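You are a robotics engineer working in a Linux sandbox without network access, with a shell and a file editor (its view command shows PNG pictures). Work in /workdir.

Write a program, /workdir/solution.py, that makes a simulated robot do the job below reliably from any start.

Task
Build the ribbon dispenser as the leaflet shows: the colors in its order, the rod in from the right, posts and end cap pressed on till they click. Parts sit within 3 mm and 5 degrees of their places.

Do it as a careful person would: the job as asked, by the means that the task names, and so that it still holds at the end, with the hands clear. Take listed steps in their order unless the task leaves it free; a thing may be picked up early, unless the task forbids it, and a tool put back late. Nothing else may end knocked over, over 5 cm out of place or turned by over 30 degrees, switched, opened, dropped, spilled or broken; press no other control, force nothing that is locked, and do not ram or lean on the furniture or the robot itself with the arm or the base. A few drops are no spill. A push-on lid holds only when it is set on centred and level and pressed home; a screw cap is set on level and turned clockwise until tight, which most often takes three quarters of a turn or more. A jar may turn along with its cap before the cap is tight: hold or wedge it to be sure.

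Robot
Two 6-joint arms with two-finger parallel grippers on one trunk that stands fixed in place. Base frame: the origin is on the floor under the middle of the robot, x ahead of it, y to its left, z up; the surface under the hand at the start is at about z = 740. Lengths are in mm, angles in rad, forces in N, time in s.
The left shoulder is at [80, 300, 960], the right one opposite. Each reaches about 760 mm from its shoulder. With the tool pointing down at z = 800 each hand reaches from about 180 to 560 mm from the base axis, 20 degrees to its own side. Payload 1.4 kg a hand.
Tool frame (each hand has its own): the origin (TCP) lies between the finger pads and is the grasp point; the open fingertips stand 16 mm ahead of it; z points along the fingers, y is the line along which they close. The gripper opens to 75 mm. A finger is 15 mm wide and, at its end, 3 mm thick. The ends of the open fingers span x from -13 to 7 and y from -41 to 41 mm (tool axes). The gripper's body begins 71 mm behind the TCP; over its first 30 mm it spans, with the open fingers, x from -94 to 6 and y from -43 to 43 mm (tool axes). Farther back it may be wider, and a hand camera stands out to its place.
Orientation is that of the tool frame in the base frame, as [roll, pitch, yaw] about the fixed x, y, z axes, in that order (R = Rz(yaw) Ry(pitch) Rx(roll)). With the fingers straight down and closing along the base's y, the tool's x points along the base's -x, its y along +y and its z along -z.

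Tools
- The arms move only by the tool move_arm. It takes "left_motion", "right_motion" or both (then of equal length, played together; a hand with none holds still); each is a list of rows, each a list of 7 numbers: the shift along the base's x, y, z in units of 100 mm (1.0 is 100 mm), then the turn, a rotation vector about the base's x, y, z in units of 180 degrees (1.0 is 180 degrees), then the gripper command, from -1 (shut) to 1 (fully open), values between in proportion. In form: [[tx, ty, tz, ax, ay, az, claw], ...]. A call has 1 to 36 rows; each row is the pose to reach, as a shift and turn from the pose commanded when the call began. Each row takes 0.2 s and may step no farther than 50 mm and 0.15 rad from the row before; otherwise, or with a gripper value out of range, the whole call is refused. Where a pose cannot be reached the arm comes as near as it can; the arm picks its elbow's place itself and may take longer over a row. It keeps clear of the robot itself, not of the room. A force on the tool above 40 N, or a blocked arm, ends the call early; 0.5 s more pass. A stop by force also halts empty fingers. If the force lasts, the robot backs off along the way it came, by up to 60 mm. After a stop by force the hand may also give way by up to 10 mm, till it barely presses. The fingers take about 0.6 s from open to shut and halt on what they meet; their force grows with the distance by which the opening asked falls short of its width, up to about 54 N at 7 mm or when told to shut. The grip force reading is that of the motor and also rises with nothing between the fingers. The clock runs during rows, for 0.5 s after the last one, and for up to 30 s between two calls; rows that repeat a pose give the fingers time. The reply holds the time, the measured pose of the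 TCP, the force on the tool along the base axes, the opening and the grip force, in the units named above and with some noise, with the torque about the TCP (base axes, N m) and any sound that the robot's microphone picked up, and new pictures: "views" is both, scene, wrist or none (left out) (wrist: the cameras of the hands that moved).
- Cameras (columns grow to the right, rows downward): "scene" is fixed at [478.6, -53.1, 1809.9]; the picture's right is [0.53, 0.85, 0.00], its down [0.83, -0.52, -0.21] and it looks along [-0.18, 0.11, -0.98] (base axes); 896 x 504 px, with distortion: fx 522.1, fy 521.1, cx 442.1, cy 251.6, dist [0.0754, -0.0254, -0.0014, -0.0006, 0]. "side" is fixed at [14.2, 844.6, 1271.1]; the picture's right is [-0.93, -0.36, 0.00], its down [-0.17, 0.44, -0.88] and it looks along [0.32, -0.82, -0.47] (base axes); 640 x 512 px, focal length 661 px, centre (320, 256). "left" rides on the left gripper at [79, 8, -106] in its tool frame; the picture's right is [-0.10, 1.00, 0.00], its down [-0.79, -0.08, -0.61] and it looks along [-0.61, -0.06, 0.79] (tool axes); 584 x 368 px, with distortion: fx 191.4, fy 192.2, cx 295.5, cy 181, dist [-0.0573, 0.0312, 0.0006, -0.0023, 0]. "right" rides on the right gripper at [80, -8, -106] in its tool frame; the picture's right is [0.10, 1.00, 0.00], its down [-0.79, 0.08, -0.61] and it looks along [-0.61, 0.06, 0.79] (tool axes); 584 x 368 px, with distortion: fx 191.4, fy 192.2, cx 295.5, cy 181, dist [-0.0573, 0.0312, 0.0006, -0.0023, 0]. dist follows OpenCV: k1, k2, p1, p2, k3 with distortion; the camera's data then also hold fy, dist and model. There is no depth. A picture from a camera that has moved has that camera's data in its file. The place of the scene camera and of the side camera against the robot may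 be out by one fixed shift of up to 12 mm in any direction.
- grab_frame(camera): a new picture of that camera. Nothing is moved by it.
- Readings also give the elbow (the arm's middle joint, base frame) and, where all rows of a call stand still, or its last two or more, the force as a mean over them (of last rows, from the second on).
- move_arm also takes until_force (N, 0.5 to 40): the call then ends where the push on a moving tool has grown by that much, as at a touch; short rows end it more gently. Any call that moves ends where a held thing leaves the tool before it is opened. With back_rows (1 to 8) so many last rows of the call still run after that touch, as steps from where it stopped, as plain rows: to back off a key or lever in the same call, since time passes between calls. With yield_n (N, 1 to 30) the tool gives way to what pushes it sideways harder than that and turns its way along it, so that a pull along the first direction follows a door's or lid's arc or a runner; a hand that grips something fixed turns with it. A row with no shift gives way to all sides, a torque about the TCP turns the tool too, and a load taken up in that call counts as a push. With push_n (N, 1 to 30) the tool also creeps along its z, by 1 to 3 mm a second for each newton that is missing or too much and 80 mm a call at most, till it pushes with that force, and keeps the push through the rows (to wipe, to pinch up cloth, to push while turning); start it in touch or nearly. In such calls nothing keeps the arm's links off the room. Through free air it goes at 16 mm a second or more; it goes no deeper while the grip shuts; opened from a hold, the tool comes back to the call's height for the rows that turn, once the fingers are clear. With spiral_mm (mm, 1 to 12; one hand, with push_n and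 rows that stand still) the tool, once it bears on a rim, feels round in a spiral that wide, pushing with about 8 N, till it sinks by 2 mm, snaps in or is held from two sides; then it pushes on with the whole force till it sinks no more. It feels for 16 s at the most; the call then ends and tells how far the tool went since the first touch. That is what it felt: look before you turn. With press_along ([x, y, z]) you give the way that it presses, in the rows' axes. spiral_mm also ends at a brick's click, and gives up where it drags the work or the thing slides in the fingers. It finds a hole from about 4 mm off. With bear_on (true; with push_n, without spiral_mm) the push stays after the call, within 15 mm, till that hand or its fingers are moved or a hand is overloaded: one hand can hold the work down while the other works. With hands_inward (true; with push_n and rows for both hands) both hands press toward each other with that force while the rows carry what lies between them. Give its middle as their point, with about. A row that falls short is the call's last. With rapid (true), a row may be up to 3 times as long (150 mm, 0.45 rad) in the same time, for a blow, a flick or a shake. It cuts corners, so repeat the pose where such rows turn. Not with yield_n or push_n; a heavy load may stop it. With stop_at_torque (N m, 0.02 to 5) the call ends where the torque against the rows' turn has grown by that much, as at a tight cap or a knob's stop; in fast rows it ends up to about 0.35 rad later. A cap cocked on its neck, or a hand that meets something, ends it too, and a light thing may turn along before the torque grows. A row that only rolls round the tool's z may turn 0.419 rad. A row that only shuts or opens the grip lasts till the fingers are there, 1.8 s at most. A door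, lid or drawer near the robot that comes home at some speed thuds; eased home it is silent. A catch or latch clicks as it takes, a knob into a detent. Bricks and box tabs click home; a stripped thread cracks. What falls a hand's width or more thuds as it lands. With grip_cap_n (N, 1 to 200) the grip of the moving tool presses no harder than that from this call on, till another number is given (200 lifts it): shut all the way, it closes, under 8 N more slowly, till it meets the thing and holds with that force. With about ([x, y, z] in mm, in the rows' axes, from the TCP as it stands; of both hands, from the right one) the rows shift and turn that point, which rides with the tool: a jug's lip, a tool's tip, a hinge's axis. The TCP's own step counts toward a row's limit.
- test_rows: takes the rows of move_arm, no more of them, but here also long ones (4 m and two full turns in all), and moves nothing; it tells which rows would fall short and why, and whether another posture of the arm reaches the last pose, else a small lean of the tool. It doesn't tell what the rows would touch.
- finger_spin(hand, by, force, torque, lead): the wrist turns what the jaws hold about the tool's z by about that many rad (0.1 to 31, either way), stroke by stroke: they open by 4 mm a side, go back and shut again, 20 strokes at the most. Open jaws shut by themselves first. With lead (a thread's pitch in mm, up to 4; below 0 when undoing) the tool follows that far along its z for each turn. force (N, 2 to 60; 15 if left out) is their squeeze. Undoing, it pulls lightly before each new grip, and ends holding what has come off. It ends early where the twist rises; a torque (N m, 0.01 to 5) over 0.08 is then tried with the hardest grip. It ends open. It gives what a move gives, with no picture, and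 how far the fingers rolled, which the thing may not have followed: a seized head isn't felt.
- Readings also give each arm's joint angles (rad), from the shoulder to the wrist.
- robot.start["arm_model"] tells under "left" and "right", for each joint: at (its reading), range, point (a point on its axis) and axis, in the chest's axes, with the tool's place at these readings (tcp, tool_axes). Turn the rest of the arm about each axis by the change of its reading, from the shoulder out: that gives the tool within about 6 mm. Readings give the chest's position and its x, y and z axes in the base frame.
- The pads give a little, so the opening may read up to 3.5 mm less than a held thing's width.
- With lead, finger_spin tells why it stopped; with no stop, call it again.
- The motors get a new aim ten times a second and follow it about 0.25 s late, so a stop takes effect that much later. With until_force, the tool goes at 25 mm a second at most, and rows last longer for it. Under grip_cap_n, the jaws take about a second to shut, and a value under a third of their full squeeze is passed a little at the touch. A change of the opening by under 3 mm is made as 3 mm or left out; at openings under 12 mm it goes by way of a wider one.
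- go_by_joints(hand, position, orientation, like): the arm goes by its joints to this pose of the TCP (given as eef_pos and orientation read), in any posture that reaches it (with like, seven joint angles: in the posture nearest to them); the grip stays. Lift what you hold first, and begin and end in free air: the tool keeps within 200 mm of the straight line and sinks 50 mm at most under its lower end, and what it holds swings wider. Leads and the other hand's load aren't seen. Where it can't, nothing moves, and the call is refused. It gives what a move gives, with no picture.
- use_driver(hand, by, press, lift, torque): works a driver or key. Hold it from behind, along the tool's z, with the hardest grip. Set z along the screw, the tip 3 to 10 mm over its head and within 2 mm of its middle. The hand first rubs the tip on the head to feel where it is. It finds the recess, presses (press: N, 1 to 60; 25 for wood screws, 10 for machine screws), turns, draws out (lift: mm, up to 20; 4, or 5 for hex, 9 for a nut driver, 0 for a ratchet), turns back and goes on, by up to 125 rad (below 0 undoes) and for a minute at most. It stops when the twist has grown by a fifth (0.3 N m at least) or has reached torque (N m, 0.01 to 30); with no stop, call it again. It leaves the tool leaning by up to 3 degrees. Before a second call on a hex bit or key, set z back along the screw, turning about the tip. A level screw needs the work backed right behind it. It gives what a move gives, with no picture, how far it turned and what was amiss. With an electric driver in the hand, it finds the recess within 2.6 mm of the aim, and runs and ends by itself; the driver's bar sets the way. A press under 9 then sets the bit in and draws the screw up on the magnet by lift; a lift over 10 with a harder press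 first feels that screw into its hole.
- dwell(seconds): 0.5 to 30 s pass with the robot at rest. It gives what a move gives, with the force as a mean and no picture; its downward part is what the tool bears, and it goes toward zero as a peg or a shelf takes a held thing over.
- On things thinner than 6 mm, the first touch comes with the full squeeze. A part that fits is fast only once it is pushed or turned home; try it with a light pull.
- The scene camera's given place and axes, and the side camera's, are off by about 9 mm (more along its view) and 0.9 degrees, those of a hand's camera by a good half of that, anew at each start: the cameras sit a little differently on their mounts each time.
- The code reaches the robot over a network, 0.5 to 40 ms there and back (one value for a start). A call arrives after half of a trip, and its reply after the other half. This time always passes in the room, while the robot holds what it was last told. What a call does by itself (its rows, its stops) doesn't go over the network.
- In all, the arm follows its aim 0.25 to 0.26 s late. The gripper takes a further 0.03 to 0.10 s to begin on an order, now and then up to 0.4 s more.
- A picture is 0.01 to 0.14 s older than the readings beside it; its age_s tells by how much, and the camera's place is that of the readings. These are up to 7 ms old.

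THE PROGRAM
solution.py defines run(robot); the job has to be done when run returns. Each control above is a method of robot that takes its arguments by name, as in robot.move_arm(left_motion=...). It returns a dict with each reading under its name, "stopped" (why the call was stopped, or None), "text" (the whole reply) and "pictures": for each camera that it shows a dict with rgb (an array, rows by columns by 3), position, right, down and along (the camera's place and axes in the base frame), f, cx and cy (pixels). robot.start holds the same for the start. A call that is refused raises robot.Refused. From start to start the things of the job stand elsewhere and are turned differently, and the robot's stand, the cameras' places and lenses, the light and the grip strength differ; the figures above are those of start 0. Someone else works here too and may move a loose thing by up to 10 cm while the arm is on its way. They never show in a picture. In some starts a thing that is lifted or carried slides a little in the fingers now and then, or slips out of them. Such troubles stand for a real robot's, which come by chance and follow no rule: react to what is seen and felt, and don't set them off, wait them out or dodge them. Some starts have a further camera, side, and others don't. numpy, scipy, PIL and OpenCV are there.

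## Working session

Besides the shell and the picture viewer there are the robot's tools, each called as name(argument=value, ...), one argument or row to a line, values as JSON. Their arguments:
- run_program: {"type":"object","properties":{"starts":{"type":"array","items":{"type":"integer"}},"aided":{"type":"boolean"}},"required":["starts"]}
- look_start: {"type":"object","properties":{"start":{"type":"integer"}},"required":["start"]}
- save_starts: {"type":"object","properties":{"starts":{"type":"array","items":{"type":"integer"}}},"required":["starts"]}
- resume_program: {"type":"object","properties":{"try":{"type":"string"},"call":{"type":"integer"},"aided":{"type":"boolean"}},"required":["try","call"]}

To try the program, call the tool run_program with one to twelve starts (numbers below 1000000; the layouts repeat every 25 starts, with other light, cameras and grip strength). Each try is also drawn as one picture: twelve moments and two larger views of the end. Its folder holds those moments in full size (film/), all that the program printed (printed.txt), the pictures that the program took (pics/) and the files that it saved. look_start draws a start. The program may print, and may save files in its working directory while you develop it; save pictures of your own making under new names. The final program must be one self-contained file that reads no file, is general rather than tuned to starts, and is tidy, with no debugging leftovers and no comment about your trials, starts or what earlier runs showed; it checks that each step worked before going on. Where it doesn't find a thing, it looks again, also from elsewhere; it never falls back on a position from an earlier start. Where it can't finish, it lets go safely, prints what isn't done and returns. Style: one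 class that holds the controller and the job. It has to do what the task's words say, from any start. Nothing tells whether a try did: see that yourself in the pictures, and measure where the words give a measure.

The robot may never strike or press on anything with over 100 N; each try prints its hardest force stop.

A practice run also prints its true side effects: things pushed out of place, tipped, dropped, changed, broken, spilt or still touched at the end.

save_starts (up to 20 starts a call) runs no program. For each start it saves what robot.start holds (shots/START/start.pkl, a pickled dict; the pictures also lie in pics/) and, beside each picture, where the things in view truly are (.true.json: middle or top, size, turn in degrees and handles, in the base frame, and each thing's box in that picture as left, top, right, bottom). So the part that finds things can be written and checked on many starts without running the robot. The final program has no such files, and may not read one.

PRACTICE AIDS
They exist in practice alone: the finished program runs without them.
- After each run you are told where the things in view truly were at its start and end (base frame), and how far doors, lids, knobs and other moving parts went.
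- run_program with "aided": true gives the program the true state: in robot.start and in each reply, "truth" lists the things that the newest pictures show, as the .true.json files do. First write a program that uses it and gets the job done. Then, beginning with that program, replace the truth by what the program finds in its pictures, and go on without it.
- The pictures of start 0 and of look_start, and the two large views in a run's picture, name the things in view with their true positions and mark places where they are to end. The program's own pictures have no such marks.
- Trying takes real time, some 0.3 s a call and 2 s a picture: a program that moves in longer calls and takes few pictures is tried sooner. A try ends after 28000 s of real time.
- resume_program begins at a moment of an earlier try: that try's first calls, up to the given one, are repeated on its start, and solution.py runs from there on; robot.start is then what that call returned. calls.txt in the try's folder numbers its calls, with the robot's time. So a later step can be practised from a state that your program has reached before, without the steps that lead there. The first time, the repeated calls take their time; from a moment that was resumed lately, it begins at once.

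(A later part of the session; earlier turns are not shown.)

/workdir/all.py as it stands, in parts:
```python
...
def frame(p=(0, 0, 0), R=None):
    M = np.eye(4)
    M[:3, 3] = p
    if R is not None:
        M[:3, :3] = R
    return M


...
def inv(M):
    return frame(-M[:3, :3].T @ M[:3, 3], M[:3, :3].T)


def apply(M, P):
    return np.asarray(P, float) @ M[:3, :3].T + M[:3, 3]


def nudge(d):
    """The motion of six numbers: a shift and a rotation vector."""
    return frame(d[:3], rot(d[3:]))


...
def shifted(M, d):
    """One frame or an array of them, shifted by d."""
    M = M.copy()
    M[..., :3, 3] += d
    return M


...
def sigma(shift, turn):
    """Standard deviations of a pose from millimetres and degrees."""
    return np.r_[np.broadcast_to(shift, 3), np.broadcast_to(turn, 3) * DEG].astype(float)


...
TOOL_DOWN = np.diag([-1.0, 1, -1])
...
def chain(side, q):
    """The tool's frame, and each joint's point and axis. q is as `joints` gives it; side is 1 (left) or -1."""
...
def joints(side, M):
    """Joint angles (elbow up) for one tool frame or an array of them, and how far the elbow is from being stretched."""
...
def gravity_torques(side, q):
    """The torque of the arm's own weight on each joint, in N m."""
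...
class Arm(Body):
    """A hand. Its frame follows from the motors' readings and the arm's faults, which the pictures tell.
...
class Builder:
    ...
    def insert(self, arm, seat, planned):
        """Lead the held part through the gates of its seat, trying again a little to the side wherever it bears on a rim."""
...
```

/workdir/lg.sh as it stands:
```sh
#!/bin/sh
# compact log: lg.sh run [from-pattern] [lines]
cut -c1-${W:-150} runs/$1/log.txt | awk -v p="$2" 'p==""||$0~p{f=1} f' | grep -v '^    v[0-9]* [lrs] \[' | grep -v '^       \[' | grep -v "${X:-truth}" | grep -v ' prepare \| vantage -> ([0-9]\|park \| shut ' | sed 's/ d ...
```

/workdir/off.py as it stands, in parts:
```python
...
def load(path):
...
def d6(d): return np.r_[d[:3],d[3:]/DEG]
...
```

```bash
cd /workdir && cat > t21.py <<'E'
from off import *
from scipy.optimize import least_squares
out,local,model=pickle.load(open(sys.argv[1]+'/cal.pkl','rb'))
q=np.array([o['q'] for o in out]);P=np.array([o['t']['centre'] for o in out]);S=np.array([o['slack'] for o in out]);G=np.array([gravity_torques(1,k) for k in q])
def jac(k):
    M,p,a=chain(1,k);return np.vstack([np.cross(a,M[:3,3]-p).T,a.T])
sh=frame((60,300,960))
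def true(k,b,s,par,kind):
    if kind=='scale-max':
        d=np.linalg.solve(jac(k),np.r_[s,0,0,0]);w=min(1,par[0]/np.abs(d).max());return shifted(chain(1,k+b)[0],w*s)
    if kind=='scale-norm':
        d=np.linalg.solve(jac(k),np.r_[s,0,0,0]);w=min(1,par[0]*1.25/np.linalg.norm(d));return shifted(chain(1,k+b)[0],w*s)
    if kind=='linear':
        d=np.linalg.solve(jac(k),np.r_[s,0,0,0]);w=min(1,par[0]/np.abs(d).max());return chain(1,k+b+w*d)[0]
    if kind=='ik-scale':
        d=joints(1,shifted(chain(1,k)[0],s))[0]-k;w=min(1,par[0]/np.abs(d).max());return chain(1,k+b+w*d)[0]
    if kind=='ik-scale-b':
        d=joints(1,shifted(chain(1,k+b)[0],s))[0]-k-b;w=min(1,par[0]/np.abs(d).max());return chain(1,k+b+w*d)[0]
    if kind=='fade':
        fold=k[2]-.24;w=np.clip((fold-par[1])/par[0]/4,0,1);return shifted(chain(1,k+b)[0],w*s)
    if kind=='damped':
        J=jac(k)/np.r_[1,1,1,.004,.004,.004][:,None];d=J.T@np.linalg.solve(J@J.T+np.eye(6)*(par[0]*100)**2,np.r_[s,0,0,0]);return chain(1,k+b+d)[0]
for kind in sys.argv[2:]:
    sd=np.r_[np.array((20,20,20,200,50,50))/1000,Arm.SPREAD[6:12],sigma(40,(.15,.25,.03)),np.full(3,3),np.full(6,.003),.2,.3]
    def res(u):
        v=u*sd;f=Arm.USUAL[:18]+v[:18];W=sh@nudge(np.r_[0,0,0,f[15:18]])@inv(sh)
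        r=np.array([apply(W@true(k,f[:6]+f[6:12]*g-(Arm.BACKLASH+v[21:27])*s,f[12:15],v[27:]+(.19,0),kind),local[:3,3]+v[18:21]) for k,g,s in zip(q,G,S)])-P
        return np.r_[r.ravel()/.45,u]
    u=np.zeros(29);u[3]=.44;u[12]=.5
    s=least_squares(res,u,max_nfev=25);r=s.fun[:-29].reshape(-1,3)*.45;v=s.x*sd;f=Arm.USUAL[:18]+v[:18]
    print(kind,'rms',r.std(0),'max',np.abs(r).max(0),'par',v[27:]+(.19,0));print('  off',f[:6]*1000,'sag',f[6:12]*1000,'mount',d6(f[12:18]),'tool',v[18:21])
E
python3 t21.py runs/019_start17 scale-max scale-norm linear ik-scale ik-scale-b fade damped
```

```text
scale-max rms [0.72 0.72 0.72] max [2.67 3.99 3.12] par [0.15 0.  ]
  off [-3.99 -0.4   6.87 77.79 25.4   4.73] sag [ 0.    1.06  1.3  15.16 29.31 -0.  ] mount [21.57 -2.73 -0.53 -0.01 -0.62 -0.  ] tool [0.6  0.39 5.06]
scale-norm rms [0.72 0.72 0.73] max [2.68 3.96 3.13] par [0.15 0.  ]
  off [-3.91 -0.5   6.98 78.1  25.35  4.82] sag [-0.    1.06  1.23 15.32 29.53  0.  ] mount [21.59 -2.74 -0.58 -0.   -0.62 -0.  ] tool [0.61 0.4  5.05]
linear rms [0.63 0.71 0.64] max [2.19 3.79 2.94] par [0.17 0.  ]
  off [-3.78 12.46  7.68 74.72 25.77  5.14] sag [-0.    0.47  1.08 16.23 28.1  -0.  ] mount [21.55 -2.84  1.61 -0.04 -0.88 -0.  ] tool [0.58 0.43 4.97]
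ik-scale rms [0.67 0.84 0.73] max [2.81 5.29 3.18] par [0.18 0.  ]
  off [-3.62 -0.95 10.24 79.43 25.56  4.3 ] sag [ 0.    1.23  0.97 15.73 28.77  0.  ] mount [22.33 -2.93 -0.58 -0.03 -0.85 -0.  ] tool [0.61 0.35 5.42]
ik-scale-b rms [0.69 0.8  0.68] max [3.07 4.9  2.69] par [0.17 0.  ]
  off [-4.07  1.3   5.16 76.81 25.56  4.37] sag [ 0.    0.95  1.73 15.19 30.41  0.  ] mount [21.39 -2.7  -0.07 -0.   -0.66 -0.  ] tool [0.6  0.36 5.34]
fade rms [0.87 0.7  0.61] max [5.56 3.54 2.79] par [0.18 0.18]
  off [-3.84  3.49  2.99 72.49 25.72  4.45] sag [ 0.    0.85  2.89 14.38 33.2  -0.  ] mount [21.29 -2.8   0.76 -0.02 -0.78 -0.  ] tool [0.63 0.37 5.53]
damped rms [1.26 1.16 0.59] max [6.96 7.98 1.99] par [-0.  0.]
  off [-2.62 13.82  0.25 98.09 24.58  6.33] sag [ 0.    0.55 -1.84 16.92 14.09 -0.  ] mount [20.89 -2.87 -5.19 -0.04 -1.01 -0.  ] tool [0.63 0.52 3.41]
```

```bash
cd /workdir && sed -i 's/np.full(6,.003),.2,.3\]/np.full(6,.003),.2,.3,8,8,8]/; s/W=sh@nudge(np.r_\[0,0,0,f\[15:18\]\])/W=sh@nudge(np.r_[v[29:32],f[15:18]])/; s/v\[27:\]/v[27:29]/g; s/np.zeros(29)/np.zeros(32)/; s/s.fun\[:-29\]/s.fun[:-32]/; s/,.tool.,v\[18:21\])/,"tool",v[18:21],"const",v[29:])/' t21.py && cat >> t21.py <<'E'
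for k in np.argsort(-np.linalg.norm(r,axis=1))[:6]: print(q[k],r[k])
E
python3 t21.py runs/019_start17 fade linear ik-scale ik-scale-b scale-max
```

```text
fade rms [0.73 0.52 0.4 ] max [4.9  1.85 1.43] par [0.18 0.14]
  off [-4.82 -4.65 -0.04 91.41 26.46  4.67] sag [ 0.    1.33  0.58 10.81 13.42  0.  ] mount [20.64 -6.44  3.75 -0.03 -0.92 -0.  ] tool [0.59 0.39 3.05] const [  0.7    3.82 -11.25]
linear rms [0.54 0.57 0.4 ] max [1.5  2.38 1.47] par [0.21 0.  ]
  off [-4.3  12.46  2.97 77.71 25.83  5.72] sag [-0.    0.46  1.45 11.45 14.58  0.  ] mount [23.81 -5.55  5.39 -0.11 -1.13 -0.  ] tool [0.56 0.47 3.14] const [-2.52  2.94 -7.8 ]
ik-scale rms [0.59 0.78 0.45] max [1.92 5.71 1.56] par [0.2 0. ]
  off [-3.39 -8.75  5.45 93.12 24.8   4.81] sag [ 0.    1.65 -0.1  10.82  9.48  0.  ] mount [21.53 -4.38  2.88 -0.05 -1.03 -0.  ] tool [0.58 0.4  2.95] const [  0.75   1.46 -11.04]
ik-scale-b rms [0.58 0.75 0.43] max [1.85 5.55 1.63] par [ 0.2 -0. ]
  off [-4.2  -4.96  0.17 88.1  25.53  4.76] sag [-0.    1.34  1.08  9.96 12.95  0.  ] mount [21.79 -4.68  2.88 -0.03 -0.89 -0.  ] tool [0.57 0.39 3.12] const [-0.55  2.1  -9.63]
scale-max rms [0.56 0.51 0.38] max [2.   2.12 1.32] par [0.23 0.  ]
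  off [-4.63 -2.98 -0.14 88.8  25.98  4.73] sag [-0.    1.24  1.01  9.43 13.46  0.  ] mount [26.45 -6.14  4.81 -0.04 -0.95 -0.01] tool [0.6  0.39 3.05] const [ -5.18   3.63 -11.79]
[-0.1   1.13  0.54  1.2   0.22  1.95] [-0.78 -2.12  0.86]
[ 0.31  0.82  1.09  0.53 -0.11 -1.52] [ 2.   -0.49  0.01]
[-0.55  0.69  1.22  0.85 -0.58  1.22] [1.29 0.95 0.65]
[-0.46  0.69  1.06  1.31 -0.26  0.59] [-1.06  0.36 -0.99]
[ 0.39  1.    0.68  1.41  0.1  -0.43] [ 1.28 -0.39 -0.61]
[0.27 0.83 1.01 1.38 0.35 0.45] [ 1.28 -0.63 -0.25]
```

```bash
cd /workdir && cat > t21.py <<'E'
from off import *
from scipy.optimize import least_squares
out,local,model=pickle.load(open(sys.argv[1]+'/cal.pkl','rb'))
q=np.array([o['q'] for o in out]);P=np.array([o['t']['centre'] for o in out]);S=np.array([o['slack'] for o in out]);G=np.array([gravity_torques(1,k) for k in q])
def jac(k):
    M,p,a=chain(1,k);return np.vstack([np.cross(a,M[:3,3]-p).T,a.T])
sh=frame((60,300,960));lever=jac(joints(1,frame((430.,320,850),TOOL_DOWN))[0])[:3]
def short(q,off,par,kind):
    s=-lever@off;fold=q[...,2]-.24;line=q[...,1]+fold/2
    u=np.stack([np.cos(q[...,0])*np.sin(line),np.sin(q[...,0])*np.sin(line),np.cos(line)],-1)
    if kind=='a': w=np.minimum(1,par[0]*np.sin(fold)/np.abs(u@s))
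    if kind=='b': w=np.minimum(1,par[0]*fold/np.abs(u@s))
    if kind=='c': w=np.minimum(1,par[0]*np.sin(fold)/np.linalg.norm(s))
    if kind=='d': w=np.minimum(1,par[0]*fold/np.linalg.norm(s))
    return par[1]*(1-w)[...,None]*s
for kind in 'abcd':
    sd=np.r_[np.array((20,20,20,200,50,50))/1000,Arm.SPREAD[6:12],sigma(40,(.15,.25,.03)),np.full(3,3),np.full(6,.003),5,.3]
    def res(u):
        v=u*sd;f=Arm.USUAL[:18]+v[:18];W=sh@nudge(f[12:18])@inv(sh)
        r=np.array([apply(W@chain(1,k+f[:6]+f[6:12]*g-(Arm.BACKLASH+v[21:27])*s)[0],local[:3,3]+v[18:21]) for k,g,s in zip(q,G,S)])-P-short(q,f[:6],v[27:]+(25,1),kind)
        return np.r_[r.ravel()/.45,u]
    u=np.zeros(29);u[3]=.44;u[12]=.5
    s=least_squares(res,u,max_nfev=25);r=s.fun[:-29].reshape(-1,3)*.45;v=s.x*sd;f=Arm.USUAL[:18]+v[:18]
    print(kind,'rms',r.std(0),'max',np.abs(r).max(0),'par',v[27:]+(25,1));print('  off',f[:6]*1000,'sag',f[6:12]*1000,'mount',d6(f[12:18]),'tool',v[18:21],'s',-lever@f[:6])
E
python3 t21.py runs/019_start17; python3 - <<'E'
import os;os.chdir('/workdir')
import sys;sys.path.insert(0,'/workdir')
from off import *
for r in ('018_start8/state0222','018_start17/state0247','016_start23/'):
    f=sorted(glob.glob('runs/'+r+'*pkl'))[-1];x=load(f)
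    for a in x.arms: print(r,a.name,a.faults[:12]*1000,a.faults[12:15])
E
```

```text
a rms [0.64 0.53 0.52] max [1.98 2.32 1.99] par [28.59  1.13]
  off [-4.75 15.68  9.47 82.49 25.62 91.9 ] sag [-0.    0.38 -0.62 10.84 15.05  0.  ] mount [20.91 -2.34 -2.85 -0.07 -1.1  -0.01] tool [ 0.5  -3.45  3.26] s [24.69 -5.35  3.66]
b rms [0.62 0.54 0.52] max [2.17 2.47 2.05] par [25.6   1.05]
  off [-4.7  15.55  9.65 82.8  25.57 89.77] sag [-0.    0.39 -0.7  10.93 14.82 -0.  ] mount [20.92 -2.34 -2.9  -0.07 -1.1  -0.01] tool [ 0.49 -3.36  3.25] s [24.81 -5.26  3.63]
c rms [0.95 0.52 0.63] max [6.4  1.84 2.58] par [37.89  0.96]
  off [ -4.58  12.79  11.35  91.67  25.35 160.44] sag [-0.    0.68 -2.57 12.87 13.55  0.  ] mount [20.98 -2.44 -4.98 -0.07 -1.1  -0.01] tool [ 0.15 -6.36  3.13] s [27.18 -8.27  2.61]
d rms [0.78 0.52 0.57] max [5.21 1.79 2.38] par [30.91  0.99]
  off [ -4.72  15.24   9.77  85.64  26.26 136.2 ] sag [-0.    0.44 -1.24 12.33 14.96  0.  ] mount [20.94 -2.48 -3.55 -0.07 -1.11 -0.01] tool [ 0.3  -5.41  3.19] s [25.5  -7.38  3.42]
018_start8/state0222 left [-2.01 10.45  1.68 -9.59 15.41 41.43  0.    0.3  -0.    8.38 15.89 -0.  ] [-0.01 -6.12 -0.35]
018_start8/state0222 right [  4.91  -2.31   5.79  -1.3  -18.53  62.46   0.     0.77   0.36   7.19   9.78  -0.  ] [ 3.22 -4.67 -2.03]
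018_start17/state0247 left [ -9.84 -26.72 -23.16 144.73  25.96   0.49   0.     2.34  -1.88  -3.36   8.37   0.  ] [ 19.17   0.62 -22.11]
018_start17/state0247 right [-1.61  5.12 -4.47 19.1  -3.37 32.8   0.    0.48  0.42  3.22 13.6   0.  ] [ 0.79  0.56 -2.85]
016_start23/ left [ -7.52  13.27  -7.48  27.96  30.08 -69.14   0.     0.25  -0.26   6.23  13.98   0.  ] [ 3.75  0.98 -3.78]
016_start23/ right [ -7.38  11.33  15.23  -6.04  28.24 -58.97   0.     0.5   -0.47   9.74   9.54   0.  ] [3.7  0.84 0.7 ]
```

```bash
cd /workdir
ls runs/018_start8/pics | grep png | tail -12 | tr '\n' ' '; cat mont.py crop.py; rm -f tmp/a.png; python3 mont.py 2 1.3 tmp/a.png runs/018_start17/pics/271_left.png $(ls runs/018_start8/pics/*png | tail -7 | head -3)
```

```text
256_right.png 260_right.png 265_right.png 268_right.png 270_right.png 344_right.png 348_right.png 353_left.png 359_left.png 362_right.png 366_left.png 372_left.png import sys,cv2,numpy as np
def mont(ims,cols,out,s=1):
    ims=[cv2.imread(i) if isinstance(i,str) else i for i in ims]
    if s!=1: ims=[cv2.resize(i,None,fx=s,fy=s,interpolation=cv2.INTER_CUBIC if s>1 else cv2.INTER_AREA) for i in ims]
    h=max(i.shape[0] for i in ims);w=max(i.shape[1] for i in ims)
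    ims=[cv2.copyMakeBorder(i,0,h-i.shape[0],0,w-i.shape[1],cv2.BORDER_CONSTANT) for i in ims]
    while len(ims)%cols: ims.append(np.zeros_like(ims[0]))
    cv2.imwrite(out,np.vstack([np.hstack(ims[i:i+cols]) for i in range(0,len(ims),cols)]))
if __name__=='__main__':
    mont(sys.argv[4:],int(sys.argv[1]),sys.argv[3],float(sys.argv[2]))
import sys,cv2
def crop(path,x0,y0,x1,y1,s,out,rot=0):
    im=cv2.imread(path)[y0:y1,x0:x1]
    im=cv2.resize(im,None,fx=s,fy=s,interpolation=cv2.INTER_CUBIC)
    if rot: im=cv2.rotate(im,cv2.ROTATE_180)
    cv2.imwrite(out,im)
if __name__=='__main__':
    a=sys.argv
    crop(a[1],*map(int,a[2:6]),float(a[6]),a[7],len(a)>8)
```

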